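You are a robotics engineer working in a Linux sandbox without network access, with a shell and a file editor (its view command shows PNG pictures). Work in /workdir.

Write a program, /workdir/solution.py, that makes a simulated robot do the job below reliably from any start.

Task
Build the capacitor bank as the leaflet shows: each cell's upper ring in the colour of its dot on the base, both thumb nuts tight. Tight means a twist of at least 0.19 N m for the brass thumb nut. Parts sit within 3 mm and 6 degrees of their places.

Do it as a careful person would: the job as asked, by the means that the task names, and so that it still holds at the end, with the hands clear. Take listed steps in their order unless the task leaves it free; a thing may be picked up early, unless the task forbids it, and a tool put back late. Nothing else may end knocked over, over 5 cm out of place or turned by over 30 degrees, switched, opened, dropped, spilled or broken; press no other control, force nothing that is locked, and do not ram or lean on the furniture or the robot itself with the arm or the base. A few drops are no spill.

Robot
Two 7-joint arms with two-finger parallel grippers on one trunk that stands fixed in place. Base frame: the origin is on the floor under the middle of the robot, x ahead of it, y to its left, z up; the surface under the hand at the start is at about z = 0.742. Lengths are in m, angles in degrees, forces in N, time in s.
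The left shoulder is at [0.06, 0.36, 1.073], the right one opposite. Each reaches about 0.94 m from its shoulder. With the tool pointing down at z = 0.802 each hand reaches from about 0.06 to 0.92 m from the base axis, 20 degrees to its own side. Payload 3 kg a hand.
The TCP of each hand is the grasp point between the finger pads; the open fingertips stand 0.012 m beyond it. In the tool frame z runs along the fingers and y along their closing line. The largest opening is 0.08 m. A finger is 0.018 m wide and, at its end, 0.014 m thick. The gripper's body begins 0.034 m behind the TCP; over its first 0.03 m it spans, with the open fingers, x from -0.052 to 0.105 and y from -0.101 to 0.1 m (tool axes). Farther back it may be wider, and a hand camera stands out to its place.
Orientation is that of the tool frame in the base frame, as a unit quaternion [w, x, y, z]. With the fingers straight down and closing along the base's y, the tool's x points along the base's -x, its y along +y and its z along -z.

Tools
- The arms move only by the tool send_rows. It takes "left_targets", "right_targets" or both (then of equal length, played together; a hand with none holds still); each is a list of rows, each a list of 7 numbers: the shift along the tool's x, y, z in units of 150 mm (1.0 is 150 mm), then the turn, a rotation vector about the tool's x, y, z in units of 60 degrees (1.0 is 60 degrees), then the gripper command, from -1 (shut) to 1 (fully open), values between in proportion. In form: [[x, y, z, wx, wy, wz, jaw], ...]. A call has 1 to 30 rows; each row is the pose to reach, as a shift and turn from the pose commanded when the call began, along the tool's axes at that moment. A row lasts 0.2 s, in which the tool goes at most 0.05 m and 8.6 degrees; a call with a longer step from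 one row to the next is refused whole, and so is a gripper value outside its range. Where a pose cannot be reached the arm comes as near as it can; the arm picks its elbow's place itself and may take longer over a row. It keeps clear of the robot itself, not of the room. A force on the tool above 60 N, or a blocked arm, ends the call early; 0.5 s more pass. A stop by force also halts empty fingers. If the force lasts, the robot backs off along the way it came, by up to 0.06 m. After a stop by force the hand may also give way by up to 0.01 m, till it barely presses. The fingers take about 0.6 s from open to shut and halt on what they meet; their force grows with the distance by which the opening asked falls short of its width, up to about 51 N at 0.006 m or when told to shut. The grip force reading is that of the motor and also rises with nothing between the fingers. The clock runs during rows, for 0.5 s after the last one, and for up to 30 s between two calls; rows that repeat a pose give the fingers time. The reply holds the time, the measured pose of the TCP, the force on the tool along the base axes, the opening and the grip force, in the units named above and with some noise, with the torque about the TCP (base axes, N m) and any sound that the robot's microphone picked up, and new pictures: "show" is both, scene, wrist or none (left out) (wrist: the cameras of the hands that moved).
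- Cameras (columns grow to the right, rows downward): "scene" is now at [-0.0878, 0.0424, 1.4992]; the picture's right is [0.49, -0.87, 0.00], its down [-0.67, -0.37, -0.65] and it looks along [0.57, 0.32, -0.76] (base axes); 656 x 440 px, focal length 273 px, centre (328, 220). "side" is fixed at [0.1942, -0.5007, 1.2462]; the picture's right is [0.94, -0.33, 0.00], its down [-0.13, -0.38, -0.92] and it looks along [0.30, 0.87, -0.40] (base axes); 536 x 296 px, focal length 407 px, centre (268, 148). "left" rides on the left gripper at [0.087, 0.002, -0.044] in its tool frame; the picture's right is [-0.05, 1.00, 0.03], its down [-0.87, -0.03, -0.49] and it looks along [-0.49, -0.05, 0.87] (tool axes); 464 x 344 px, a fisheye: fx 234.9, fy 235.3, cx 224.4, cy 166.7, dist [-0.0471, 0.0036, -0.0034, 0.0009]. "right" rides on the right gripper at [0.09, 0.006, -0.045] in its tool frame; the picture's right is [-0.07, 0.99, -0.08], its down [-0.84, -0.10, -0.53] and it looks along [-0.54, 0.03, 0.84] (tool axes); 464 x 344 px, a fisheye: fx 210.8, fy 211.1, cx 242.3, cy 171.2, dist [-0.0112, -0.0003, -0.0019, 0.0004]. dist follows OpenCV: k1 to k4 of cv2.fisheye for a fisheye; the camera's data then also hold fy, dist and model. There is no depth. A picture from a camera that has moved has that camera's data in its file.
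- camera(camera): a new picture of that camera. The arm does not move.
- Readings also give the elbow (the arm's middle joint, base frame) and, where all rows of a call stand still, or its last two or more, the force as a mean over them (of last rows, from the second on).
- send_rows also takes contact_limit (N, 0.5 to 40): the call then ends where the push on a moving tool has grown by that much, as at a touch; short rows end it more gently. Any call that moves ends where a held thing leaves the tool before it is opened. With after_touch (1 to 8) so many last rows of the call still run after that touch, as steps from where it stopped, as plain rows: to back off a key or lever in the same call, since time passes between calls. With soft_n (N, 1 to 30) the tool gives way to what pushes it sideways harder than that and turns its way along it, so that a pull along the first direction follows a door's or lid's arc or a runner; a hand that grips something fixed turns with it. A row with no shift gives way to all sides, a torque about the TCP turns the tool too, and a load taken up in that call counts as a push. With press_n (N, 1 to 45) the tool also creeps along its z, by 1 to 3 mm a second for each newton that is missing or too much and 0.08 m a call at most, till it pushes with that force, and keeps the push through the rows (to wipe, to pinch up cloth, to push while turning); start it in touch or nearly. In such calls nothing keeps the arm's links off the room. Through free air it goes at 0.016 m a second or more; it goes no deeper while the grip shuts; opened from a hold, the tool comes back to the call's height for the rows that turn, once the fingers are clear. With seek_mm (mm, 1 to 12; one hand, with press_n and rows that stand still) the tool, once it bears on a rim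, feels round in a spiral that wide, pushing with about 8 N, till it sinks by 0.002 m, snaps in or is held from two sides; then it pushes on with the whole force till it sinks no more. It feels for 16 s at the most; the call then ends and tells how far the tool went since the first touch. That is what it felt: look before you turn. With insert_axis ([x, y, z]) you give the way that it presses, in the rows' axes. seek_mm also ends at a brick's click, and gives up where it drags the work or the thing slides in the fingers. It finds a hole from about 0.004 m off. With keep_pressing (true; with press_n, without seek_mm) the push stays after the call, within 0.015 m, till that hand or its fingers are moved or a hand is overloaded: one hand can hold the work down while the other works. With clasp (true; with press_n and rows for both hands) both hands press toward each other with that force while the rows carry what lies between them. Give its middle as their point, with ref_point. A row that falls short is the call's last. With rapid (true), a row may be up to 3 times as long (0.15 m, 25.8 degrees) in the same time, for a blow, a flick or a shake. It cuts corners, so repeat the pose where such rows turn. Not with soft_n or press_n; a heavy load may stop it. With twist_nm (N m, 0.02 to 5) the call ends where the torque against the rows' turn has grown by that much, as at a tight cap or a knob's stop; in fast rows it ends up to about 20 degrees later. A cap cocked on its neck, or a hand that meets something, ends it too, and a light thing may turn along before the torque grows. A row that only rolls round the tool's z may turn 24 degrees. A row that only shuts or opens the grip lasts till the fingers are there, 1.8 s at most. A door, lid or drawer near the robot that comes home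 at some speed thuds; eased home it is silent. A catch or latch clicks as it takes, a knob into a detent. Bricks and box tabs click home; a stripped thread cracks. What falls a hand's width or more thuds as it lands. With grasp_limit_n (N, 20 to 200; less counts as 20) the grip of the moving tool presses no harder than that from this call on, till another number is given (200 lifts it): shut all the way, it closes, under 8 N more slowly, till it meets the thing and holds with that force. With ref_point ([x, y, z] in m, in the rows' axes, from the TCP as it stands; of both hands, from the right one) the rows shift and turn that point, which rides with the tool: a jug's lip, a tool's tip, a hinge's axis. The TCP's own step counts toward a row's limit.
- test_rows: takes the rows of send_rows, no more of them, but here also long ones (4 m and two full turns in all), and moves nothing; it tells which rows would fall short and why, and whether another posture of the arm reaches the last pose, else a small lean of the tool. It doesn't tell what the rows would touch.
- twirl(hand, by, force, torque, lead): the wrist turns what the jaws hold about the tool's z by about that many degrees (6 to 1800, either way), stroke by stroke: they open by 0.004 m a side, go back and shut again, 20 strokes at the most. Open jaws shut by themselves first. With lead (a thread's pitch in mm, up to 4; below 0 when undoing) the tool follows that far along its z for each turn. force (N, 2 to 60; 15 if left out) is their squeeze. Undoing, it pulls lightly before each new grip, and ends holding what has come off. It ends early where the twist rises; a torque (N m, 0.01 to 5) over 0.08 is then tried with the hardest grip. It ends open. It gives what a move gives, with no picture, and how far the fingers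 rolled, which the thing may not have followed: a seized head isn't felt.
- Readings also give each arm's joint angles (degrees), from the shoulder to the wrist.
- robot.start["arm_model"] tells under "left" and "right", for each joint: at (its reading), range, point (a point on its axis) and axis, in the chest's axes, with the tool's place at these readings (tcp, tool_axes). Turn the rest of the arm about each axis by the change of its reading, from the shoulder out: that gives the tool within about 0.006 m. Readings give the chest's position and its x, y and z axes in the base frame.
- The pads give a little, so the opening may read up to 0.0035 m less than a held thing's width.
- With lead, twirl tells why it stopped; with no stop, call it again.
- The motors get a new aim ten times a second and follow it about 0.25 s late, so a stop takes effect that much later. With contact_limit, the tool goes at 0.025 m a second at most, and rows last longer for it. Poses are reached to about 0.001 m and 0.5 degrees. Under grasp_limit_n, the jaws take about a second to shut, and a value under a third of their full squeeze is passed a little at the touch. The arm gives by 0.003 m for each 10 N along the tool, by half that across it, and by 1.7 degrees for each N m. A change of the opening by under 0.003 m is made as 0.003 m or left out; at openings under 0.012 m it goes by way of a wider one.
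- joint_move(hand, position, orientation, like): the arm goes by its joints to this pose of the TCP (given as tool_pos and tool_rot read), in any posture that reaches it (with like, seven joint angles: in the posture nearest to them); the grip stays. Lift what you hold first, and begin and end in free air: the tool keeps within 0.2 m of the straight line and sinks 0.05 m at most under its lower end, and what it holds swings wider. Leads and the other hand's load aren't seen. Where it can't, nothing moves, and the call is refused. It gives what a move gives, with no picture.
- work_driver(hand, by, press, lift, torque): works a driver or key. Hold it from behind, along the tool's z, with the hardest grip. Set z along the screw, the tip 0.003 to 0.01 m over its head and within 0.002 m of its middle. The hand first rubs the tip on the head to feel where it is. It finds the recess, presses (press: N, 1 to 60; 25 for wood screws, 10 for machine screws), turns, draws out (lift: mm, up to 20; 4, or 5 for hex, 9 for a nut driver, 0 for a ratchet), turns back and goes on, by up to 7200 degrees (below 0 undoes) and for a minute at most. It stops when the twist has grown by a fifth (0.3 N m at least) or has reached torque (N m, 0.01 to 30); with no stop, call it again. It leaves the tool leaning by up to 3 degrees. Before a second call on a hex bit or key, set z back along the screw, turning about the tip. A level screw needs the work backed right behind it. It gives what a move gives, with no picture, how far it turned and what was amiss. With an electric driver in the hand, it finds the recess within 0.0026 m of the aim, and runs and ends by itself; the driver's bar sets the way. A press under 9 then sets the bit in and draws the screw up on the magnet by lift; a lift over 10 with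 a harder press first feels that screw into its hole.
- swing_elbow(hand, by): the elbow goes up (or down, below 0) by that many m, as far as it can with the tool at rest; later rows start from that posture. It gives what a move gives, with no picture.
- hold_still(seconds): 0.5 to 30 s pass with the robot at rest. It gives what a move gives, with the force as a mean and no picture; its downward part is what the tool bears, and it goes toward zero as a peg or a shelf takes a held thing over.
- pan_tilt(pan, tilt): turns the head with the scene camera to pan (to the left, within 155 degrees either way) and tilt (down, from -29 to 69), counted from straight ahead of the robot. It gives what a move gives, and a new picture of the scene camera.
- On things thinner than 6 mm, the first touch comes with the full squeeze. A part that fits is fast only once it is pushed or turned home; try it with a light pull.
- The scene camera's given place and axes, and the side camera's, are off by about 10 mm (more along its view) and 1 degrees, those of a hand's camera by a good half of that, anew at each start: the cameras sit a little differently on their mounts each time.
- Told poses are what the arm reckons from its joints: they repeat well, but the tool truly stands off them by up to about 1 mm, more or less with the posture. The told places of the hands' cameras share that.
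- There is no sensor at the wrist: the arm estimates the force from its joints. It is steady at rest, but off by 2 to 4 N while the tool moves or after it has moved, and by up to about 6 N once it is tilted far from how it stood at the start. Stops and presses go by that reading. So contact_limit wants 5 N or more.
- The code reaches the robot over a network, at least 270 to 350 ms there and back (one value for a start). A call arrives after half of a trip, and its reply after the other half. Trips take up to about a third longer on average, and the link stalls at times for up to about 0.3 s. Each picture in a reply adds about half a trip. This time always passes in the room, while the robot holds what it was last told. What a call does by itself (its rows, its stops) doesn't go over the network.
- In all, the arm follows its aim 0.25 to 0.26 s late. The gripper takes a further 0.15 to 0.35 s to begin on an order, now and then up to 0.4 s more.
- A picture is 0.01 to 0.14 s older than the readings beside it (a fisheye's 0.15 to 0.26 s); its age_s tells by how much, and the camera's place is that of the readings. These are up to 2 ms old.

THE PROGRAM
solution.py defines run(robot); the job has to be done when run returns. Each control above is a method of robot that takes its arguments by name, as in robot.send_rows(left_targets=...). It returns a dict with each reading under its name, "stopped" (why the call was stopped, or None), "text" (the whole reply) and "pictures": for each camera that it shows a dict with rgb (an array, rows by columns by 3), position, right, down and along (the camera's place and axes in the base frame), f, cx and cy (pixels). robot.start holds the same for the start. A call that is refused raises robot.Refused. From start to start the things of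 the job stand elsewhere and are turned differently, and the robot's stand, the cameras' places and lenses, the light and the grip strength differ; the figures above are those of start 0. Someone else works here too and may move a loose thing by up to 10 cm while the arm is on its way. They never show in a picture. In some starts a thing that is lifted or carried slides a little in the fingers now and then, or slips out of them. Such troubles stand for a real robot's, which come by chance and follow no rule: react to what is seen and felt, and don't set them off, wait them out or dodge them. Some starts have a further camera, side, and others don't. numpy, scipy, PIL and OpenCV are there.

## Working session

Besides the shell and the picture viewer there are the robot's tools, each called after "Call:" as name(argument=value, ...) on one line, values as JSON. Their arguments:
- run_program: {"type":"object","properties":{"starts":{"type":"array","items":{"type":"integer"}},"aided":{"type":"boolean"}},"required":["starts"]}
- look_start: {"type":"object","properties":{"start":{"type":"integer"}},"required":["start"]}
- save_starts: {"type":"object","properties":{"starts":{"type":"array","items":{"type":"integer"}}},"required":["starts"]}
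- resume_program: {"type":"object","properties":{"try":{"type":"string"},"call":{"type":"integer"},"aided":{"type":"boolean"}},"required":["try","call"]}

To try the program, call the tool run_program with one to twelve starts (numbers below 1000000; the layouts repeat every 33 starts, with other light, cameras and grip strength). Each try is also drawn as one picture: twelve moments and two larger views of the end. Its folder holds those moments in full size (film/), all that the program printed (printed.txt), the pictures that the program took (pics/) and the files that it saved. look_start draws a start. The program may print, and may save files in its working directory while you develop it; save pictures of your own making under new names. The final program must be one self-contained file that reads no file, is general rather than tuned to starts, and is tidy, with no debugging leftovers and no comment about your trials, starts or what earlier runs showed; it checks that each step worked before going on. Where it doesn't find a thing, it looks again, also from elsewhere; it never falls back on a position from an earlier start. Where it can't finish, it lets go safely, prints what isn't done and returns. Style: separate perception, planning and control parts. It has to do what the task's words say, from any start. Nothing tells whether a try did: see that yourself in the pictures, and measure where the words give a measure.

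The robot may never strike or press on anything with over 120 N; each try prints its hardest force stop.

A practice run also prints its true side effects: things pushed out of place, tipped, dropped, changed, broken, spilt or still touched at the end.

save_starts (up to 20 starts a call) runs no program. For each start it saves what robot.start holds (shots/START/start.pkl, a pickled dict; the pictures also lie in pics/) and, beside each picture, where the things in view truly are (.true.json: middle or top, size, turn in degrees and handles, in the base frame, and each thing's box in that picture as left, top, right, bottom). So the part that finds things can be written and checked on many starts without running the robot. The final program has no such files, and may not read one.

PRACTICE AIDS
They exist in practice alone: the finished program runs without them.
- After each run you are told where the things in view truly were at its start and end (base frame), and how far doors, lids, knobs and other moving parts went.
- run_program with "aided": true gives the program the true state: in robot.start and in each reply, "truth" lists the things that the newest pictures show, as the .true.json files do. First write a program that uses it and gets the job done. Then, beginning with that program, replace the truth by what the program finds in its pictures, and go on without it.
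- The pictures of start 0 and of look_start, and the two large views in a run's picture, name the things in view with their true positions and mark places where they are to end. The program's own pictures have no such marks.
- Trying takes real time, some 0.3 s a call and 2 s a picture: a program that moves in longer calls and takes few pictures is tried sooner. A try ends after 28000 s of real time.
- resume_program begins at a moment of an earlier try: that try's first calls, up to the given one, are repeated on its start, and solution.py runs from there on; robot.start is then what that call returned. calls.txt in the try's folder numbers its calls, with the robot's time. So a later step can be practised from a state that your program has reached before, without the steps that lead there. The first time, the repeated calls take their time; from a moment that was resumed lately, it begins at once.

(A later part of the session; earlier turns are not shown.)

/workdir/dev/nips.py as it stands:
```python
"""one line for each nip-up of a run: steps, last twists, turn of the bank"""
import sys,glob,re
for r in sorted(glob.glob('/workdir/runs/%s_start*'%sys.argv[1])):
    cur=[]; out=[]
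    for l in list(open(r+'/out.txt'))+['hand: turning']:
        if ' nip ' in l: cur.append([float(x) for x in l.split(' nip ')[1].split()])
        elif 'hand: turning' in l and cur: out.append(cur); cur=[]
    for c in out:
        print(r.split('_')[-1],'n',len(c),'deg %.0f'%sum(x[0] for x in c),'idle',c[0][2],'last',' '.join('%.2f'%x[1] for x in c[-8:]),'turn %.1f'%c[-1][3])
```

Call:
run_program(starts=[94,55,57,58,59,60,62,129,64,65,72,77], aided=true)

```text
start 94: the program ran to its end; ended at 1815 s after 823 calls; force stops 0; side effects: none; picture: runs/023_start94/film.png
truly, at the start (base frame, m): blue cell middle [0.642, 0.312, 0.762], turned -11.0 degrees; blue cell middle [0.738, 0.289, 0.789], turned -150.0 degrees; blue cell middle [0.809, 0.364, 0.789], turned 44.0 degrees; blue cell middle [0.759, 0.463, 0.762], turned -141.0 degrees; blue cell middle [0.891, 0.069, 0.762], turned -133.0 degrees; blue cell middle [0.887, 0.295, 0.789], turned 104.0 degrees; copper link middle [0.639, -0.186, 0.76], turned 94.0 degrees; copper link middle [0.686, -0.19, 0.76], turned -62.0 degrees; copper link middle [0.736, -0.187, 0.76], turned 105.0 degrees; copper link middle [0.788, -0.172, 0.76], turned -82.0 degrees; copper link middle [0.836, -0.172, 0.76], turned -67.0 degrees; cell frame middle [0.699, 0.076, 0.749], turned -100.0 degrees; clamp bar middle [0.637, 0.095, 0.748], turned -98.0 degrees; red terminal post middle [0.878, -0.271, 0.756], turned -67.0 degrees; black terminal post middle [0.77, -0.298, 0.756], turned -99.0 degrees; brass thumb nut middle [0.617, -0.267, 0.751], turned -132.0 degrees
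truly, at the end (base frame, m): blue cell middle [0.783, 0.0, 0.8], turned 165.0 degrees; blue cell middle [0.793, 0.13, 0.8], turned 74.0 degrees; blue cell middle [0.786, 0.045, 0.8], turned -93.0 degrees; blue cell middle [0.79, 0.087, 0.8], turned -148.0 degrees; blue cell middle [0.797, 0.173, 0.8], turned -174.0 degrees; blue cell middle [0.78, -0.042, 0.8], turned 50.0 degrees; copper link middle [0.795, 0.151, 0.762], turned -95.0 degrees; copper link middle [0.788, 0.066, 0.762], turned -95.0 degrees; copper link middle [0.781, -0.021, 0.762], turned -95.0 degrees; copper link middle [0.785, 0.022, 0.838], turned -95.0 degrees; copper link middle [0.791, 0.109, 0.838], turned 85.0 degrees; cell frame middle [0.788, 0.066, 0.78], turned -95.0 degrees; clamp bar middle [0.786, 0.065, 0.845], turned -95.0 degrees; red terminal post middle [0.796, 0.173, 0.846], turned -36.0 degrees; black terminal post middle [0.779, -0.042, 0.846], turned -172.0 degrees; brass thumb nut middle [0.776, -0.08, 0.856], turned -98.0 degrees
the bank is built
cpu 299.4

start 55: the program ran to its end; ended at 1608 s after 778 calls; force stops 0; side effects: none; picture: runs/023_start55/film.png
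truly, at the start (base frame, m): blue cell middle [0.67, 0.267, 0.761], turned -133.0 degrees; blue cell middle [0.531, 0.452, 0.788], turned 124.0 degrees; blue cell middle [0.585, 0.543, 0.788], turned -94.0 degrees; blue cell middle [0.659, 0.373, 0.761], turned 85.0 degrees; blue cell middle [0.409, 0.379, 0.761], turned 48.0 degrees; blue cell middle [0.678, 0.492, 0.788], turned 77.0 degrees; copper link middle [0.475, -0.128, 0.759], turned -92.0 degrees; copper link middle [0.518, -0.112, 0.759], turned 107.0 degrees; copper link middle [0.569, -0.098, 0.759], turned 90.0 degrees; copper link middle [0.613, -0.075, 0.759], turned -72.0 degrees; copper link middle [0.664, -0.066, 0.759], turned -74.0 degrees; cell frame middle [0.469, 0.149, 0.747], turned -82.0 degrees; clamp bar middle [0.402, 0.124, 0.747], turned -79.0 degrees; red terminal post middle [0.739, 0.119, 0.754], turned 134.0 degrees; black terminal post middle [0.724, 0.063, 0.754], turned 108.0 degrees; brass thumb nut middle [0.799, -0.13, 0.75], turned -42.0 degrees
truly, at the end (base frame, m): blue cell middle [0.616, 0.125, 0.8], turned 175.0 degrees; blue cell middle [0.588, 0.255, 0.8], turned 93.0 degrees; blue cell middle [0.625, 0.081, 0.8], turned 168.0 degrees; blue cell middle [0.596, 0.212, 0.8], turned -28.0 degrees; blue cell middle [0.578, 0.299, 0.8], turned -147.0 degrees; blue cell middle [0.606, 0.168, 0.8], turned 96.0 degrees; copper link middle [0.611, 0.146, 0.839], turned -76.0 degrees; copper link middle [0.591, 0.233, 0.839], turned 101.0 degrees; copper link middle [0.602, 0.19, 0.761], turned 102.0 degrees; copper link middle [0.62, 0.103, 0.761], turned -78.0 degrees; copper link middle [0.583, 0.277, 0.761], turned -78.0 degrees; cell frame middle [0.602,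 0.19, 0.779], turned -78.0 degrees; clamp bar middle [0.6, 0.19, 0.846], turned -78.0 degrees; red terminal post middle [0.578, 0.299, 0.847], turned 164.0 degrees; black terminal post middle [0.624, 0.081, 0.847], turned 86.0 degrees; brass thumb nut middle [0.57, 0.337, 0.857], turned 131.0 degrees
the bank is built
cpu 246.1

start 57: the program ran to its end; ended at 1728 s after 789 calls; force stops 0; side effects: none; picture: runs/023_start57/film.png
truly, at the start (base frame, m): blue cell middle [0.556, 0.181, 0.76], turned -112.0 degrees; blue cell middle [0.392, 0.384, 0.788], turned -173.0 degrees; blue cell middle [0.471, 0.455, 0.788], turned 24.0 degrees; blue cell middle [0.319, 0.402, 0.761], turned -126.0 degrees; blue cell middle [0.65, 0.376, 0.761], turned -69.0 degrees; blue cell middle [0.544, 0.379, 0.788], turned 116.0 degrees; copper link middle [0.315, -0.119, 0.758], turned 60.0 degrees; copper link middle [0.366, -0.116, 0.758], turned -94.0 degrees; copper link middle [0.419, -0.124, 0.758], turned 96.0 degrees; copper link middle [0.47, -0.115, 0.758], turned 93.0 degrees; copper link middle [0.528, -0.122, 0.758], turned 81.0 degrees; cell frame middle [0.366, 0.125, 0.747], turned -97.0 degrees; clamp bar middle [0.278, 0.167, 0.747], turned -93.0 degrees; red terminal post middle [0.247, -0.215, 0.754], turned 145.0 degrees; black terminal post middle [0.467, -0.236, 0.754], turned -46.0 degrees; brass thumb nut middle [0.571, -0.282, 0.749], turned -29.0 degrees
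truly, at the end (base frame, m): blue cell middle [0.464, 0.141, 0.799], turned 120.0 degrees; blue cell middle [0.461, 0.007, 0.8], turned -10.0 degrees; blue cell middle [0.465, 0.184, 0.799], turned -107.0 degrees; blue cell middle [0.463, 0.052, 0.8], turned 166.0 degrees; blue cell middle [0.466, 0.23, 0.799], turned -32.0 degrees; blue cell middle [0.463, 0.096, 0.799], turned 88.0 degrees; copper link middle [0.463, 0.074, 0.839], turned 90.0 degrees; copper link middle [0.464, 0.163, 0.838], turned -93.0 degrees; copper link middle [0.464, 0.119, 0.76], turned 89.0 degrees; copper link middle [0.465, 0.207, 0.76], turned 89.0 degrees; copper link middle [0.461, 0.03, 0.76], turned 89.0 degrees; cell frame middle [0.464, 0.118, 0.779], turned -91.0 degrees; clamp bar middle [0.462, 0.118, 0.846], turned -91.0 degrees; red terminal post middle [0.466, 0.23, 0.847], turned -96.0 degrees; black terminal post middle [0.461, 0.007, 0.847], turned 172.0 degrees; brass thumb nut middle [0.459, -0.032, 0.857], turned -149.0 degrees
the bank is built
cpu 462.2

start 58: the program ran to its end; ended at 1881 s after 899 calls; force stops 0; side effects: none; picture: runs/023_start58/film.png
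truly, at the start (base frame, m): blue cell middle [0.763, 0.63, 0.762], turned -113.0 degrees; blue cell middle [0.469, 0.485, 0.786], turned 23.0 degrees; blue cell middle [0.529, 0.558, 0.786], turned 96.0 degrees; blue cell middle [0.392, 0.483, 0.762], turned -25.0 degrees; blue cell middle [0.708, 0.266, 0.762], turned 19.0 degrees; blue cell middle [0.603, 0.5, 0.786], turned 17.0 degrees; copper link middle [0.543, -0.064, 0.762], turned 79.0 degrees; copper link middle [0.602, -0.048, 0.762], turned -91.0 degrees; copper link middle [0.652, -0.037, 0.762], turned 104.0 degrees; copper link middle [0.705, -0.031, 0.762], turned -52.0 degrees; copper link middle [0.765, -0.018, 0.762], turned -86.0 degrees; cell frame middle [0.525, 0.247, 0.75], turned -82.0 degrees; clamp bar middle [0.425, 0.25, 0.75], turned -83.0 degrees; red terminal post middle [0.475, -0.057, 0.756], turned 150.0 degrees; black terminal post middle [0.836, -0.076, 0.756], turned -102.0 degrees; brass thumb nut middle [0.739, 0.184, 0.752], turned -75.0 degrees
truly, at the end (base frame, m): blue cell middle [0.631, 0.195, 0.797], turned -179.0 degrees; blue cell middle [0.639, 0.156, 0.797], turned 148.0 degrees; blue cell middle [0.611, 0.311, 0.796], turned 77.0 degrees; blue cell middle [0.618, 0.273, 0.796], turned -157.0 degrees; blue cell middle [0.604, 0.35, 0.796], turned -119.0 degrees; blue cell middle [0.624, 0.234, 0.796], turned 4.0 degrees; copper link middle [0.614, 0.292, 0.831], turned 100.0 degrees; copper link middle [0.628, 0.214, 0.831], turned -80.0 degrees; copper link middle [0.607, 0.331, 0.762], turned 100.0 degrees; copper link middle [0.621, 0.253, 0.762], turned -80.0 degrees; copper link middle [0.634, 0.176, 0.762], turned -80.0 degrees; cell frame middle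 [0.621, 0.253, 0.778], turned -80.0 degrees; clamp bar middle [0.62, 0.254, 0.838], turned -80.0 degrees; red terminal post middle [0.604, 0.351, 0.838], turned -118.0 degrees; black terminal post middle [0.638, 0.156, 0.839], turned -122.0 degrees; brass thumb nut middle [0.643, 0.123, 0.848], turned 146.0 degrees
the bank is built
cpu 329.0

start 59: the program ran to its end; ended at 1802 s after 852 calls; force stops 0; side effects: none; picture: runs/023_start59/film.png
truly, at the start (base frame, m): blue cell middle [0.425, 0.639, 0.756], turned 21.0 degrees; blue cell middle [0.407, 0.474, 0.782], turned -90.0 degrees; blue cell middle [0.463, 0.557, 0.782], turned -177.0 degrees; blue cell middle [0.632, 0.596, 0.756], turned -111.0 degrees; blue cell middle [0.29, 0.436, 0.756], turned 153.0 degrees; blue cell middle [0.548, 0.503, 0.782], turned 91.0 degrees; copper link middle [0.432, -0.02, 0.755], turned -76.0 degrees; copper link middle [0.481, -0.016, 0.755], turned 104.0 degrees; copper link middle [0.533, -0.013, 0.755], turned -84.0 degrees; copper link middle [0.59, -0.017, 0.755], turned -90.0 degrees; copper link middle [0.647, -0.009, 0.755], turned 105.0 degrees; cell frame middle [0.439, 0.243, 0.743], turned -82.0 degrees; clamp bar middle [0.353, 0.214, 0.743], turned -91.0 degrees; red terminal post middle [0.73, 0.004, 0.75], turned -117.0 degrees; black terminal post middle [0.749, -0.096, 0.75], turned -50.0 degrees; brass thumb nut middle [0.581, -0.13, 0.745], turned 163.0 degrees
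truly, at the end (base frame, m): blue cell middle [0.516, 0.282, 0.793], turned 161.0 degrees; blue cell middle [0.535, 0.157, 0.793], turned 33.0 degrees; blue cell middle [0.509, 0.323, 0.793], turned -127.0 degrees; blue cell middle [0.528, 0.198, 0.793], turned 32.0 degrees; blue cell middle [0.503, 0.365, 0.793], turned -140.0 degrees; blue cell middle [0.522, 0.24, 0.793], turned 18.0 degrees; copper link middle [0.512, 0.302, 0.83], turned -80.0 degrees; copper link middle [0.531, 0.178, 0.756], turned 99.0 degrees; copper link middle [0.506, 0.344, 0.756], turned 99.0 degrees; copper link middle [0.519, 0.261, 0.756], turned -81.0 degrees; copper link middle [0.525, 0.219, 0.83], turned 98.0 degrees; cell frame middle [0.519, 0.261, 0.773], turned 99.0 degrees; clamp bar middle [0.518, 0.261, 0.837], turned -81.0 degrees; red terminal post middle [0.503, 0.365, 0.837], turned 158.0 degrees; black terminal post middle [0.535, 0.157, 0.838], turned 120.0 degrees; brass thumb nut middle [0.54, 0.121, 0.847], turned 97.0 degrees
the bank is built
cpu 348.0

start 60: the program ran to its end; ended at 1064 s after 417 calls; force stops 0; side effects: none; picture: runs/023_start60/film.png
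truly, at the start (base frame, m): blue cell middle [0.884, 0.351, 0.766], turned -73.0 degrees; blue cell middle [0.62, 0.276, 0.792], turned 18.0 degrees; blue cell middle [0.685, 0.358, 0.792], turned -18.0 degrees; blue cell middle [0.517, 0.322, 0.766], turned 70.0 degrees; blue cell middle [0.666, 0.451, 0.766], turned -79.0 degrees; blue cell middle [0.769, 0.295, 0.792], turned 49.0 degrees; copper link middle [0.51, -0.225, 0.765], turned -111.0 degrees; copper link middle [0.571, -0.209, 0.765], turned 90.0 degrees; copper link middle [0.618, -0.197, 0.765], turned -68.0 degrees; copper link middle [0.674, -0.187, 0.765], turned -65.0 degrees; copper link middle [0.728, -0.174, 0.765], turned 84.0 degrees; cell frame middle [0.55, 0.055, 0.752], turned -97.0 degrees; clamp bar middle [0.486, 0.07, 0.752], turned -96.0 degrees; red terminal post middle [0.828, -0.24, 0.759], turned 20.0 degrees; black terminal post middle [0.72, -0.08, 0.759], turned -143.0 degrees; brass thumb nut middle [0.506, -0.304, 0.754], turned 3.0 degrees
truly, at the end (base frame, m): blue cell middle [0.658, -0.015, 0.804], turned -175.0 degrees; blue cell middle [0.65, -0.058, 0.804], turned 148.0 degrees; blue cell middle [0.68, 0.115, 0.804], turned 19.0 degrees; blue cell middle [0.672, 0.071, 0.804], turned 150.0 degrees; blue cell middle [0.698, 0.461, 0.766], turned 119.0 degrees; blue cell middle [0.665, 0.028, 0.804], turned 64.0 degrees; copper link middle [0.51, -0.225, 0.765], turned -111.0 degrees; copper link middle [0.655, -0.037, 0.765], turned 80.0 degrees; copper link middle [0.67, 0.049, 0.765], turned 81.0 degrees; copper link middle [0.674, -0.187, 0.765], turned -65.0 degrees; copper link middle [0.684, 0.136, 0.765], turned 81.0 degrees; cell frame middle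 [0.668, 0.05, 0.784], turned -99.0 degrees; clamp bar middle [0.486, 0.07, 0.752], turned -96.0 degrees; red terminal post middle [0.828, -0.24, 0.759], turned 20.0 degrees; black terminal post middle [0.72, -0.08, 0.759], turned -143.0 degrees; brass thumb nut middle [0.506, -0.304, 0.754], turned 3.0 degrees
not done: cell 1, upper link 1, upper link 2, red post, black post, clamp bar, left thumb nut, right thumb nut, tightening the left thumb nut, tightening the right thumb nut
cpu 407.8

start 62: the program ran to its end; ended at 1861 s after 884 calls; force stops 0; side effects: none; picture: runs/023_start62/film.png
truly, at the start (base frame, m): blue cell middle [0.628, 0.484, 0.765], turned -157.0 degrees; blue cell middle [0.504, 0.289, 0.79], turned -81.0 degrees; blue cell middle [0.575, 0.355, 0.79], turned 125.0 degrees; blue cell middle [0.685, 0.139, 0.765], turned 157.0 degrees; blue cell middle [0.478, 0.476, 0.765], turned 108.0 degrees; blue cell middle [0.643, 0.286, 0.79], turned 113.0 degrees; copper link middle [0.427, -0.136, 0.765], turned -126.0 degrees; copper link middle [0.483, -0.156, 0.765], turned 60.0 degrees; copper link middle [0.534, -0.169, 0.765], turned -101.0 degrees; copper link middle [0.58, -0.186, 0.765], turned -126.0 degrees; copper link middle [0.64, -0.198, 0.765], turned 79.0 degrees; cell frame middle [0.495, 0.089, 0.753], turned -100.0 degrees; clamp bar middle [0.402, 0.12, 0.753], turned -91.0 degrees; red terminal post middle [0.722, 0.087, 0.759], turned -80.0 degrees; black terminal post middle [0.486, -0.258, 0.759], turned -140.0 degrees; brass thumb nut middle [0.379, -0.304, 0.755], turned 14.0 degrees
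truly, at the end (base frame, m): blue cell middle [0.599, 0.174, 0.801], turned -13.0 degrees; blue cell middle [0.598, 0.133, 0.801], turned -116.0 degrees; blue cell middle [0.595, 0.052, 0.801], turned 83.0 degrees; blue cell middle [0.596, 0.093, 0.801], turned -52.0 degrees; blue cell middle [0.592, 0.012, 0.801], turned -47.0 degrees; blue cell middle [0.591, -0.029, 0.801], turned -113.0 degrees; copper link middle [0.595, 0.073, 0.765], turned -92.0 degrees; copper link middle [0.597, 0.113, 0.836], turned 87.0 degrees; copper link middle [0.594, 0.032, 0.837], turned -94.0 degrees; copper link middle [0.598, 0.154, 0.765], turned -92.0 degrees; copper link middle [0.592, -0.008, 0.765], turned 88.0 degrees; cell frame middle [0.595, 0.073, 0.782], turned -92.0 degrees; clamp bar middle [0.594, 0.073, 0.843], turned -92.0 degrees; red terminal post middle [0.599, 0.175, 0.844], turned -82.0 degrees; black terminal post middle [0.591, -0.028, 0.844], turned -70.0 degrees; brass thumb nut middle [0.6, 0.21, 0.853], turned 74.0 degrees
the bank is built
cpu 413.8

start 129: the program ran to its end; ended at 1706 s after 841 calls; force stops 0; side effects: none; picture: runs/023_start129/film.png
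truly, at the start (base frame, m): blue cell middle [0.383, 0.273, 0.755], turned 9.0 degrees; blue cell middle [0.507, 0.482, 0.78], turned -21.0 degrees; blue cell middle [0.577, 0.551, 0.78], turned -63.0 degrees; blue cell middle [0.474, 0.65, 0.755], turned 89.0 degrees; blue cell middle [0.692, 0.308, 0.755], turned 4.0 degrees; blue cell middle [0.647, 0.482, 0.78], turned 53.0 degrees; copper link middle [0.471, -0.044, 0.754], turned 107.0 degrees; copper link middle [0.523, -0.024, 0.754], turned -83.0 degrees; copper link middle [0.569, -0.02, 0.754], turned -73.0 degrees; copper link middle [0.618, -0.01, 0.754], turned 124.0 degrees; copper link middle [0.665, 0.004, 0.754], turned 114.0 degrees; cell frame middle [0.499, 0.206, 0.742], turned -88.0 degrees; clamp bar middle [0.426, 0.255, 0.742], turned -89.0 degrees; red terminal post middle [0.61, -0.088, 0.749], turned -131.0 degrees; black terminal post middle [0.679, 0.087, 0.749], turned 96.0 degrees; brass thumb nut middle [0.834, 0.06, 0.744], turned -90.0 degrees
truly, at the end (base frame, m): blue cell middle [0.591, 0.191, 0.791], turned -15.0 degrees; blue cell middle [0.594, 0.15, 0.791], turned -21.0 degrees; blue cell middle [0.587, 0.314, 0.791], turned -90.0 degrees; blue cell middle [0.584, 0.355, 0.79], turned 179.0 degrees; blue cell middle [0.587, 0.273, 0.791], turned -14.0 degrees; blue cell middle [0.59, 0.232, 0.791], turned 31.0 degrees; copper link middle [0.589, 0.252, 0.755], turned 93.0 degrees; copper link middle [0.591, 0.211, 0.827], turned -88.0 degrees; copper link middle [0.585, 0.334, 0.755], turned 93.0 degrees; copper link middle [0.593, 0.17, 0.755], turned 93.0 degrees; copper link middle [0.587, 0.293, 0.827], turned 89.0 degrees; cell frame middle [0.589, 0.253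, 0.772], turned -87.0 degrees; clamp bar middle [0.588, 0.252, 0.833], turned -88.0 degrees; red terminal post middle [0.584, 0.355, 0.834], turned -153.0 degrees; black terminal post middle [0.593, 0.151, 0.835], turned 77.0 degrees; brass thumb nut middle [0.595, 0.114, 0.844], turned -21.0 degrees
the bank is built
cpu 366.4

start 64: the program ran to its end; ended at 2129 s after 955 calls; force stops 0; side effects: none; picture: runs/023_start64/film.png
truly, at the start (base frame, m): blue cell middle [0.591, 0.168, 0.76], turned -8.0 degrees; blue cell middle [0.413, 0.317, 0.784], turned -136.0 degrees; blue cell middle [0.496, 0.36, 0.784], turned 136.0 degrees; blue cell middle [0.659, 0.43, 0.76], turned 4.0 degrees; blue cell middle [0.317, 0.329, 0.76], turned 133.0 degrees; blue cell middle [0.541, 0.278, 0.784], turned 62.0 degrees; copper link middle [0.332, -0.093, 0.76], turned 62.0 degrees; copper link middle [0.38, -0.11, 0.76], turned -129.0 degrees; copper link middle [0.436, -0.132, 0.76], turned 83.0 degrees; copper link middle [0.48, -0.154, 0.76], turned -99.0 degrees; copper link middle [0.522, -0.167, 0.76], turned -118.0 degrees; cell frame middle [0.39, 0.099, 0.748], turned -84.0 degrees; clamp bar middle [0.318, 0.127, 0.748], turned -91.0 degrees; red terminal post middle [0.665, -0.232, 0.754], turned 27.0 degrees; black terminal post middle [0.382, -0.242, 0.754], turned -27.0 degrees; brass thumb nut middle [0.733, -0.2, 0.75], turned -96.0 degrees
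truly, at the end (base frame, m): blue cell middle [0.488, 0.084, 0.794], turned -24.0 degrees; blue cell middle [0.496, 0.046, 0.794], turned -145.0 degrees; blue cell middle [0.51, -0.03, 0.794], turned -42.0 degrees; blue cell middle [0.473, 0.161, 0.794], turned -56.0 degrees; blue cell middle [0.503, 0.008, 0.794], turned -5.0 degrees; blue cell middle [0.481, 0.123, 0.794], turned -106.0 degrees; copper link middle [0.499, 0.027, 0.829], turned -81.0 degrees; copper link middle [0.484, 0.104, 0.828], turned 98.0 degrees; copper link middle [0.492, 0.065, 0.76], turned 102.0 degrees; copper link middle [0.506, -0.012, 0.76], turned 101.0 degrees; copper link middle [0.477, 0.142, 0.76], turned -79.0 degrees; cell frame middle [0.492, 0.065, 0.776], turned -79.0 degrees; clamp bar middle [0.491, 0.065, 0.835], turned -79.0 degrees; red terminal post middle [0.473, 0.162, 0.836], turned -15.0 degrees; black terminal post middle [0.51, -0.031, 0.836], turned 129.0 degrees; brass thumb nut middle [0.467, 0.196, 0.844], turned 152.0 degrees
the bank is built
cpu 469.6

start 65: the program ran to its end; ended at 1823 s after 837 calls; force stops 0; side effects: none; picture: runs/023_start65/film.png
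truly, at the start (base frame, m): blue cell middle [0.406, 0.53, 0.755], turned -112.0 degrees; blue cell middle [0.501, 0.36, 0.781], turned -73.0 degrees; blue cell middle [0.541, 0.452, 0.781], turned -103.0 degrees; blue cell middle [0.401, 0.338, 0.755], turned -9.0 degrees; blue cell middle [0.388, 0.438, 0.755], turned -146.0 degrees; blue cell middle [0.634, 0.414, 0.781], turned 98.0 degrees; copper link middle [0.482, -0.084, 0.754], turned 114.0 degrees; copper link middle [0.536, -0.074, 0.754], turned -106.0 degrees; copper link middle [0.586, -0.074, 0.754], turned -94.0 degrees; copper link middle [0.644, -0.073, 0.754], turned -95.0 degrees; copper link middle [0.698, -0.073, 0.754], turned -82.0 degrees; cell frame middle [0.494, 0.153, 0.743], turned -73.0 degrees; clamp bar middle [0.401, 0.129, 0.742], turned 104.0 degrees; red terminal post middle [0.617, -0.194, 0.749], turned -88.0 degrees; black terminal post middle [0.757, -0.121, 0.749], turned -3.0 degrees; brass thumb nut middle [0.826, -0.174, 0.745], turned 33.0 degrees
truly, at the end (base frame, m): blue cell middle [0.592, 0.19, 0.792], turned -151.0 degrees; blue cell middle [0.577, 0.229, 0.792], turned -96.0 degrees; blue cell middle [0.606, 0.15, 0.792], turned 135.0 degrees; blue cell middle [0.62, 0.11, 0.792], turned 51.0 degrees; blue cell middle [0.563, 0.268, 0.792], turned -68.0 degrees; blue cell middle [0.634, 0.07, 0.792], turned -123.0 degrees; copper link middle [0.599, 0.17, 0.755], turned 110.0 degrees; copper link middle [0.585, 0.209, 0.829], turned -70.0 degrees; copper link middle [0.626, 0.09, 0.755], turned -70.0 degrees; copper link middle [0.57, 0.249, 0.755], turned -70.0 degrees; copper link middle [0.613, 0.129, 0.829], turned -72.0 degrees; cell frame middle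 [0.598, 0.169, 0.773], turned -70.0 degrees; clamp bar middle [0.597, 0.169, 0.836], turned 110.0 degrees; red terminal post middle [0.562, 0.268, 0.837], turned 89.0 degrees; black terminal post middle [0.634, 0.07, 0.837], turned -73.0 degrees; brass thumb nut middle [0.551, 0.303, 0.846], turned 45.0 degrees
the bank is built
cpu 317.3

start 72: the program ran to its end; ended at 1682 s after 826 calls; force stops 0; side effects: none; picture: runs/023_start72/film.png
truly, at the start (base frame, m): blue cell middle [0.476, 0.75, 0.762], turned -64.0 degrees; blue cell middle [0.534, 0.608, 0.788], turned -25.0 degrees; blue cell middle [0.592, 0.69, 0.788], turned 168.0 degrees; blue cell middle [0.44, 0.625, 0.762], turned 5.0 degrees; blue cell middle [0.59, 0.792, 0.762], turned 104.0 degrees; blue cell middle [0.675, 0.634, 0.788], turned 161.0 degrees; copper link middle [0.553, 0.082, 0.763], turned -81.0 degrees; copper link middle [0.6, 0.098, 0.763], turned 94.0 degrees; copper link middle [0.653, 0.108, 0.763], turned -81.0 degrees; copper link middle [0.698, 0.126, 0.763], turned 80.0 degrees; copper link middle [0.741, 0.141, 0.763], turned -98.0 degrees; cell frame middle [0.536, 0.384, 0.75], turned -71.0 degrees; clamp bar middle [0.462, 0.275, 0.749], turned -80.0 degrees; red terminal post middle [0.855, 0.015, 0.756], turned -59.0 degrees; black terminal post middle [0.633, -0.005, 0.756], turned -162.0 degrees; brass thumb nut middle [0.54, 0.001, 0.752], turned -145.0 degrees
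truly, at the end (base frame, m): blue cell middle [0.635, 0.422, 0.799], turned 59.0 degrees; blue cell middle [0.673, 0.303, 0.799], turned -2.0 degrees; blue cell middle [0.622, 0.462, 0.799], turned 173.0 degrees; blue cell middle [0.661, 0.343, 0.799], turned -171.0 degrees; blue cell middle [0.608, 0.501, 0.799], turned -129.0 degrees; blue cell middle [0.648, 0.383, 0.799], turned 178.0 degrees; copper link middle [0.667, 0.323, 0.762], turned -72.0 degrees; copper link middle [0.641, 0.403, 0.762], turned 108.0 degrees; copper link middle [0.615, 0.482, 0.762], turned 108.0 degrees; copper link middle [0.628, 0.442, 0.835], turned 107.0 degrees; copper link middle [0.655, 0.363, 0.836], turned -72.0 degrees; cell frame middle [0.641, 0.403, 0.78], turned -72.0 degrees; clamp bar middle [0.64, 0.402, 0.842], turned -72.0 degrees; black terminal post middle [0.673, 0.303, 0.844], turned -145.0 degrees; brass thumb nut middle [0.684, 0.268, 0.853], turned -150.0 degrees; brass thumb nut middle [0.597, 0.537, 0.852], turned -109.0 degrees
the bank is built
cpu 309.7

start 77: the program ran to its end; ended at 1814 s after 835 calls; force stops 0; side effects: none; picture: runs/023_start77/film.png
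truly, at the start (base frame, m): blue cell middle [0.319, 0.464, 0.758], turned 111.0 degrees; blue cell middle [0.454, 0.5, 0.785], turned 134.0 degrees; blue cell middle [0.518, 0.587, 0.785], turned 148.0 degrees; blue cell middle [0.638, 0.33, 0.758], turned -23.0 degrees; blue cell middle [0.308, 0.554, 0.758], turned 122.0 degrees; blue cell middle [0.608, 0.525, 0.785], turned -137.0 degrees; copper link middle [0.482, -0.043, 0.756], turned -73.0 degrees; copper link middle [0.533, -0.02, 0.756], turned 105.0 degrees; copper link middle [0.588, -0.01, 0.756], turned -46.0 degrees; copper link middle [0.639, 0.013, 0.756], turned -50.0 degrees; copper link middle [0.681, 0.03, 0.756], turned -55.0 degrees; cell frame middle [0.436, 0.185, 0.744], turned 96.0 degrees; clamp bar middle [0.372, 0.134, 0.743], turned 97.0 degrees; red terminal post middle [0.541, -0.103, 0.751], turned 32.0 degrees; black terminal post middle [0.846, -0.062, 0.751], turned 50.0 degrees; brass thumb nut middle [0.763, -0.116, 0.746], turned -24.0 degrees
truly, at the end (base frame, m): blue cell middle [0.55, 0.258, 0.797], turned -36.0 degrees; blue cell middle [0.584, 0.126, 0.797], turned -100.0 degrees; blue cell middle [0.539, 0.303, 0.797], turned 100.0 degrees; blue cell middle [0.573, 0.169, 0.797], turned -57.0 degrees; blue cell middle [0.528, 0.346, 0.797], turned -151.0 degrees; blue cell middle [0.562, 0.214, 0.797], turned 93.0 degrees; copper link middle [0.534, 0.324, 0.757], turned 104.0 degrees; copper link middle [0.578, 0.148, 0.757], turned 104.0 degrees; copper link middle [0.556, 0.236, 0.757], turned -76.0 degrees; copper link middle [0.568, 0.192, 0.837], turned -76.0 degrees; copper link middle [0.544, 0.281, 0.837], turned -77.0 degrees; cell frame middle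 [0.556, 0.236, 0.776], turned 104.0 degrees; clamp bar middle [0.555, 0.236, 0.845], turned 104.0 degrees; red terminal post middle [0.528, 0.346, 0.846], turned 86.0 degrees; black terminal post middle [0.584, 0.126, 0.846], turned -137.0 degrees; brass thumb nut middle [0.518, 0.385, 0.856], turned -137.0 degrees
the bank is built
cpu 325.6
```

```bash
cd /workdir; for r in runs/023_start*; do echo "== $r $(grep -c STOP $r/out.txt) stops"; grep -E 'trouble|left out|giving' $r/out.txt | sort | uniq -c; done; python3 dev/nips.py 023; grep -v '~' runs/023_start60/out.txt | tail -62 | cut -c1-150
```

```text
== runs/023_start129 2 stops
== runs/023_start55 1 stops
== runs/023_start57 0 stops
== runs/023_start58 0 stops
      1 trouble: the link has slipped
      1 trouble: the red post is not where it was
== runs/023_start59 0 stops
== runs/023_start60 2 stops
      1 giving up: no cell can be brought into its place
      2 trouble: no cell can be brought into its place
      1 trouble: the cell has slipped
      1 trouble: the fingers did not close on the cell
== runs/023_start62 2 stops
      1 trouble: the frame has slipped
      1 trouble: the nut is not where it was
== runs/023_start64 2 stops
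      2 trouble: no link can be brought into its place
      1 trouble: the link has slid too far in the fingers
      1 trouble: the link is not where it was
== runs/023_start65 0 stops
      1 trouble: the red post is not where it was
== runs/023_start72 1 stops
== runs/023_start77 1 stops
      1 trouble: the red post has slipped
== runs/023_start94 0 stops
start129 n 65 deg 796 idle 0.11 last 0.33 0.23 0.26 0.07 0.09 0.10 0.16 0.33 turn 0.1
start129 n 41 deg 363 idle 0.11 last 0.26 0.28 0.36 0.26 0.13 0.12 -0.00 0.33 turn -0.0
start55 n 40 deg 502 idle 0.22 last 0.32 0.29 0.30 0.42 0.36 0.39 0.49 0.45 turn 0.2
start55 n 31 deg 274 idle 0.18 last 0.27 0.31 0.02 0.26 0.20 0.46 0.46 0.45 turn 0.0
start57 n 44 deg 745 idle -0.06 last 0.14 0.17 0.14 0.34 0.21 0.43 0.46 0.47 turn -0.0
start57 n 43 deg 431 idle -0.12 last 0.35 0.34 0.39 0.30 0.33 0.38 0.45 0.52 turn 0.3
start58 n 68 deg 902 idle -0.07 last 0.36 0.35 0.34 0.35 0.41 0.43 0.41 0.41 turn 0.7
start58 n 42 deg 419 idle -0.08 last 0.44 0.30 0.32 0.32 0.26 0.37 0.37 0.31 turn -0.3
start59 n 67 deg 1020 idle 0.1 last 0.37 0.40 0.49 0.39 0.39 0.47 0.43 0.85 turn 0.4
start59 n 52 deg 589 idle 0.13 last 0.32 0.21 0.20 0.37 0.19 0.27 0.27 0.44 turn 0.4
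start62 n 69 deg 1115 idle 0.05 last 0.29 0.21 0.32 0.24 0.27 0.43 0.56 0.34 turn -0.3
start62 n 57 deg 645 idle 0.01 last 0.27 0.28 0.33 0.32 0.30 0.26 0.33 0.34 turn 0.8
start64 n 62 deg 898 idle 0.15 last 0.29 0.25 0.24 0.26 0.41 0.38 0.48 0.68 turn -0.1
start64 n 48 deg 506 idle 0.12 last 0.19 0.23 0.28 0.25 0.30 0.27 0.32 0.42 turn 0.1
start65 n 38 deg 471 idle -0.04 last 0.41 0.25 0.43 0.38 0.29 0.35 0.44 0.54 turn -0.1
start65 n 32 deg 304 idle -0.11 last 0.26 0.15 0.25 0.36 0.18 0.42 0.49 0.81 turn 0.2
start72 n 58 deg 740 idle -0.13 last 0.39 0.35 0.31 0.30 0.36 0.41 0.38 0.49 turn -0.0
start72 n 44 deg 448 idle -0.1 last 0.33 0.32 0.38 0.29 0.34 0.45 0.47 0.39 turn 0.1
start77 n 42 deg 528 idle 0.07 last 0.21 0.23 0.28 0.35 0.40 0.37 0.53 0.63 turn -0.1
start77 n 34 deg 275 idle 0.03 last 0.21 0.21 0.33 0.31 0.23 0.36 0.38 0.47 turn 0.3
start94 n 49 deg 608 idle 0.06 last 0.26 0.40 0.39 0.34 0.36 0.30 0.58 0.53 turn 0.1
start94 n 29 deg 169 idle 0.04 last 0.27 0.37 0.24 0.21 0.39 0.39 0.43 0.39 turn -0.1
   [135] t=247 cost 1.4 at [ 571.15 -209.54  765.01] tilt 10/10 grip [ 0.    0.   10.56]
   [143] grip 19.5 20.5 14.0
   [152] sink [ 0.1 -0.6  0.1] False miss [ 0.3 -0.1  0. ]
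   [160] lower link 3 [ 0.2 -0.   0.2] [-0.   0.2 -0. ]
left hand: frame to cell frame
   [160] t=299 cost 0.6 at [549.63  54.54 752.72] tilt 0/0 grip [0.   0.   8.82]
   [167] grip 51.8 52.0 10.0
   [169] t=320 cost 0.2 at [548.55  48.46 892.88] tilt 0/1 grip [-5.59 -0.13 15.44]
   [176] sink [ 0.  -0.3 76.6] False miss [ 0.2 76.6  0.2]
   [178] sink [ 0.3 -0.4  0.6] True miss [0.4 0.2 0.2]
   [186] cell frame [0.4 0.  0.2] [0.4 0.2 0. ]
left hand: cell to a free spot
   [186] t=354 cost 6.5 at [517.48 321.05 766.24] tilt 5/11 grip [-1.99  0.   -0.17]
   [193] grip 35.2 36.4 14.0
right hand: cell to cell 3
   [200] t=423 cost 3.9 at [557.47 -12.23 766.24] tilt 27/65 grip [1.81 0.   0.85]
   [208] grip 35.5 36.4 10.0
   [218] sink [ 0.2 -0.4  0.1] False miss [0.5 0.5 0.1]
   [226] cell 3 [0.8 0.  0. ] [0.2 0.7 0. ]
left hand: cell to a free spot
   [226] t=506 cost 20.6 at [666.15 449.96 766.24] tilt 20/0 grip [  0.   -21.36   0.  ]
   [234] grip 0.0 67.6 14.0
trouble: the fingers did not close on the cell
left hand: cell to a free spot
   [250] t=584 cost 20.6 at [883.71 350.31 766.24] tilt 10/0 grip [ 0.   21.36  0.  ]
   [257] grip 68.5 67.6 14.0
   [258] send_rows STOP stopped in row 3 (left hand): the held thing left the tool
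trouble: the cell has slipped
left hand: cell to a free spot
   [272] t=654 cost 21.6 at [905.55 350.49 766.24] tilt 15/15 grip [ 6.76  0.   28.85]
   [280] grip 36.5 36.4 14.0
   [282] t=708 cost 1.8 at [849.76 312.98 913.12] tilt 15/14 grip [ 7.28  2.02 34.08]
left hand: cell to cell 5
   [287] t=725 cost 4.4 at [556.98 -12.68 766.24] tilt 27/65 grip [ 1.81  0.   17.49]
   [294] grip 35.5 36.4 10.0
   [304] sink [-0.2 -0.1  0.3] False miss [0.8 0.4 0.3]
   [313] cell 5 [0.8 0.  0. ] [ 0.8 -0.2  0. ]
left hand: cell to cell 2
   [313] t=794 cost 0.4 at [685.49 357.67 792.39] tilt 0/0 grip [  0.    0.  -20.8]
   [320] grip 36.5 36.4 14.0
   [329] sink [ 0.6 -0.1  0.2] False miss [0.9 0.3 0.1]
   [337] cell 2 [1.2 0.  0. ] [ 0.3 -1.2 -0. ]
left hand: cell to cell 4
   [337] t=858 cost 0.4 at [768.42 294.92 792.63] tilt 0/0 grip [  0.    0.  -20.8]
   [344] grip 36.5 36.4 14.0
   [353] sink [ 0.2  0.2 14.5] True miss [ 0.5 14.6  0.1]
   [354] KEY the left tool went since the first touch: [-0.0015, 0.0012, -0.0001]
   [356] sink [-1.   1.2  0.3] False miss [0.6 0.9 1.3]
   [364] cell 4 [0.7 0.  0. ] [ 0.7 -0.2  0. ]
left hand: cell to cell 6
   [364] t=936 cost 0.6 at [619.42 276.58 793.2 ] tilt 5/5 grip [  0.17   0.   -29.03]
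   [371] grip 35.5 36.4 14.0
   [380] sink [ 0.2 -0.1  3.5] True miss [0.3 3.3 0.3]
   [381] send_rows STOP stopped in row 3 (left hand): it sank and bears again, or is held from two sides
   [381] KEY the left tool went since the first touch: [-0.0038, 0.0031, 0.0001]
   [383] sink [-3.5  2.7  0.9] False miss [2.3 1.2 1.8]
   [391] cell 6 [0.9 0.  0. ] [ 0.7  0.5 -0. ]
trouble: no cell can be brought into its place
trouble: no cell can be brought into its place
giving up: no cell can be brought into its place
not done: cell 1, upper link 1, upper link 2, red post, black post, clamp bar, left thumb nut, right thumb nut, tightening the left thumb nut, tighten
cpu 407.8
```

```bash
cd /workdir; export OMP_NUM_THREADS=1 OPENBLAS_NUM_THREADS=1; python3 dev/calls.py 023_start60 227 236; python3 dev/calls.py 023_start60 252 260; grep -E '^ +\[(229|230|231|232|233|253|254|255)\]' runs/023_start60/out.txt; python3 dev/show.py 023_start60 k=1.4 c=2 230 232 255 238; cat dev/show.py | head -60
```

```text
227 joint r [] t541 p[349.5 -495.4 1373.1] yaw-25 z[-0.1 0.2] F[1.5 0.6 -0.5] w80.0 
228 joint l [] t543 p[667.8 412.5 909.2] yaw74 z[5.2 18.9] F[1. 0.1 -0.4] w46.1 
229 send_ l [3] t545 p[667.6 412.7 908.9] yaw74 z[5.4 18.9] F[0.9 0.1 -0.4] w80.0 
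231 send_ l [15, 10] t552 p[667.7 443.2 816.2] yaw74 z[5.4 18.9] F[0.3 0.4 0.4] w80.0 
233 send_ l [8, 8] t556 p[667.7 443.4 786.9] yaw74 z[5.4 18.9] F[0.7 -0.1 0.4] w80.0 
234 send_ l [3] t558 p[670.1 442.2 796.6] yaw75 z[5.8 18.7] F[-0.7 -1.6 18.3] w0.0 
235 send_ l [3] t561 p[670. 442. 795.7] yaw75 z[5.8 18.7] F[0.1 0.4 -0.6] w79.7 
236 send_ l [11] t564 p[667.7 412.9 899.] yaw74 z[5.3 18.6] F[0.3 1.5 -0.8] w79.7 
252 send_ l [3] t619 p[852.7 323.5 908.2] yaw-46 z[6.7 -7.] F[-1.7 0.7 -1.1] w79.7 
254 send_ l [16, 10] t626 p[883.8 354.3 817.2] yaw-46 z[6.7 -7.] F[0.6 -1.1 -0.3] w79.7 
256 send_ l [8, 8] t629 p[883.5 354.8 787.9] yaw-46 z[6.7 -7.] F[0.7 -1.9 -1.9] w79.7 
257 send_ l [3] t632 p[884. 354.5 789.6] yaw-46 z[6.7 -7.3] F[1.6 -1.8 1.4] w68.5 
258 send_ l [12] t634 p[884. 354.9 801.2] yaw-46 z[7.1 -7.2] F[-0.7 -1.5 -2.] w0.0 stopped in row 3 (left hand): the held thing left 
260 send_ l [12] t637 p[854.4 324.9 935.7] yaw-46 z[7.1 -7.2] F[-0.1 -0.6 -1.7] w0.0 
      [230] ~see cell d [-0.   0.1  0. ] r [ 0.  -0.  -0.1] sup 0.79 0.59
      [230] ~see cell d [-0.1  0.1  0. ] r [ 0.  -0.  -0.1] sup 0.79 0.59
      [232] ~see cell d [-0.2  0.1  0.2] r [-0.   0.   0.1] sup 0.77 0.55
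      [232] ~see cell d [-0.8 -2.5  3.1] r [-0.   0.   0.1] sup 0.76 0.54
      [232] ~see cell d [ 0.4  2.6 -2.8] r [-0.   0.   0.1] sup 0.77 0.55
      [232] ~see cell d [-1.4 -5.1  6. ] r [0.  0.  0.1] sup 0.76 0.54
      [232] ~see cell d [ 1.1  5.1 -5.7] r [-0.   0.   0.2] sup 0.76 0.54
      [232] ~see cell d [0.  0.3 0.1] r [ 0.  0. -0.] sup 0.77 0.54
      [232] ~see cell d [0.  0.3 0. ] r [ 0. -0. -0.] sup 0.76 0.53
      [253] ~see cell d [0.6 0.7 0. ] r [-0.  -0.   0.3] sup 0.76 0.57
      [253] ~see cell d [0.6 0.8 0. ] r [-0.  -0.   0.3] sup 0.76 0.56
      [255] ~see cell d [0.3 0.3 0.1] r [ 0.  -0.  -0.1] sup 0.78 0.57
      [255] ~see cell d [-1.3  1.1  3. ] r [ 0. -0. -0.] sup 0.78 0.57
      [255] ~see cell d [ 2.  -0.5 -2.8] r [ 0.  -0.  -0.1] sup 0.78 0.56
      [255] ~see cell d [-2.9  1.9  5.8] r [ 0. -0.  0.] sup 0.78 0.57
      [255] ~see cell d [ 1.9 -1.1 -3.3] r [-0.   0.  -0.3] sup 0.51 0.23
      [255] ~see cell d [0.1 0.2 0.1] r [ 0.  -0.   0.2] sup 0.82 0.62
      [255] ~see cell d [0.1 0.2 0.1] r [ 0.  -0.   0.2] sup 0.83 0.62
"""show.py run [raw] [crop=l,t,r,b] [k=scale] [c=cols] idx... : pictures of a run with the fits drawn in"""
import sys; sys.path.insert(0,'/workdir/dev')
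from dims import *
def load_t(run):
    L,E,V=load(run); T=pickle.load(open(f'/workdir/runs/{run}/trace.pkl','rb'))
    sc=[t[7] for t in T if t[1] in('see','held')][0]
    T=[t[:7]+(sc,)+t[8:] if t[1]=='base' else t for t in T]
    for t in T:
        if t[1] in('see','base','held') and t[0] in V: V[t[0]].eye.correction=t[8]
    return L,E,V,T
def shape_of(kind,s): return base_shape(s) if kind=='base' else kit_shapes(s)[kind]
if __name__=='__main__':
    run=sys.argv[1]; a=sys.argv[2:]; o=dict(x.split('=') for x in a if '=' in x); L,E,V,T=load_t(run); k=float(o.get('k',1.4)); ims=[]
    l,t_,r,b=map(int,o.get('crop','0,0,464,344').split(','))
    for i in [int(x) for x in a if x.isdigit()]:
        i=min(j for j in V if j>=i); v=V[i]; im=(255*(v.rgb.clip(0,255)/255)**.75).astype(np.uint8)[t_:b,l:r,::-1]; im=cv2.resize(im,None,fx=k,fy=k,interpolation=cv2.INTER_CUBIC)
        for t in T:
            if t[0]==i and t[1] in('see','base','held') and 'raw' not in a:
                sh=shape_of(t[2],t[7]); e,_=sh.facing(carry(inverse(t[4]),v.place)); P=carry(t[4],e[:,0]); P=P[v.shows(P,[Solid(*s) for s in t[5]])]
                for p in (v.project(P)-[l,t_]+.5)*k-.5: cv2.circle(im,tuple(np.rint(p*8).astype(int)),6,{'see':(255,0,255),'base':(0,255,255),'held':(0,255,0)}[t[1]],-1,cv2.LINE_AA,3)
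        cv2.putText(im,str(i),(4,16),0,.55,(0,255,255),2); ims.append(im)
    sheet(ims,min(len(ims),int(o.get('c',2))))
```

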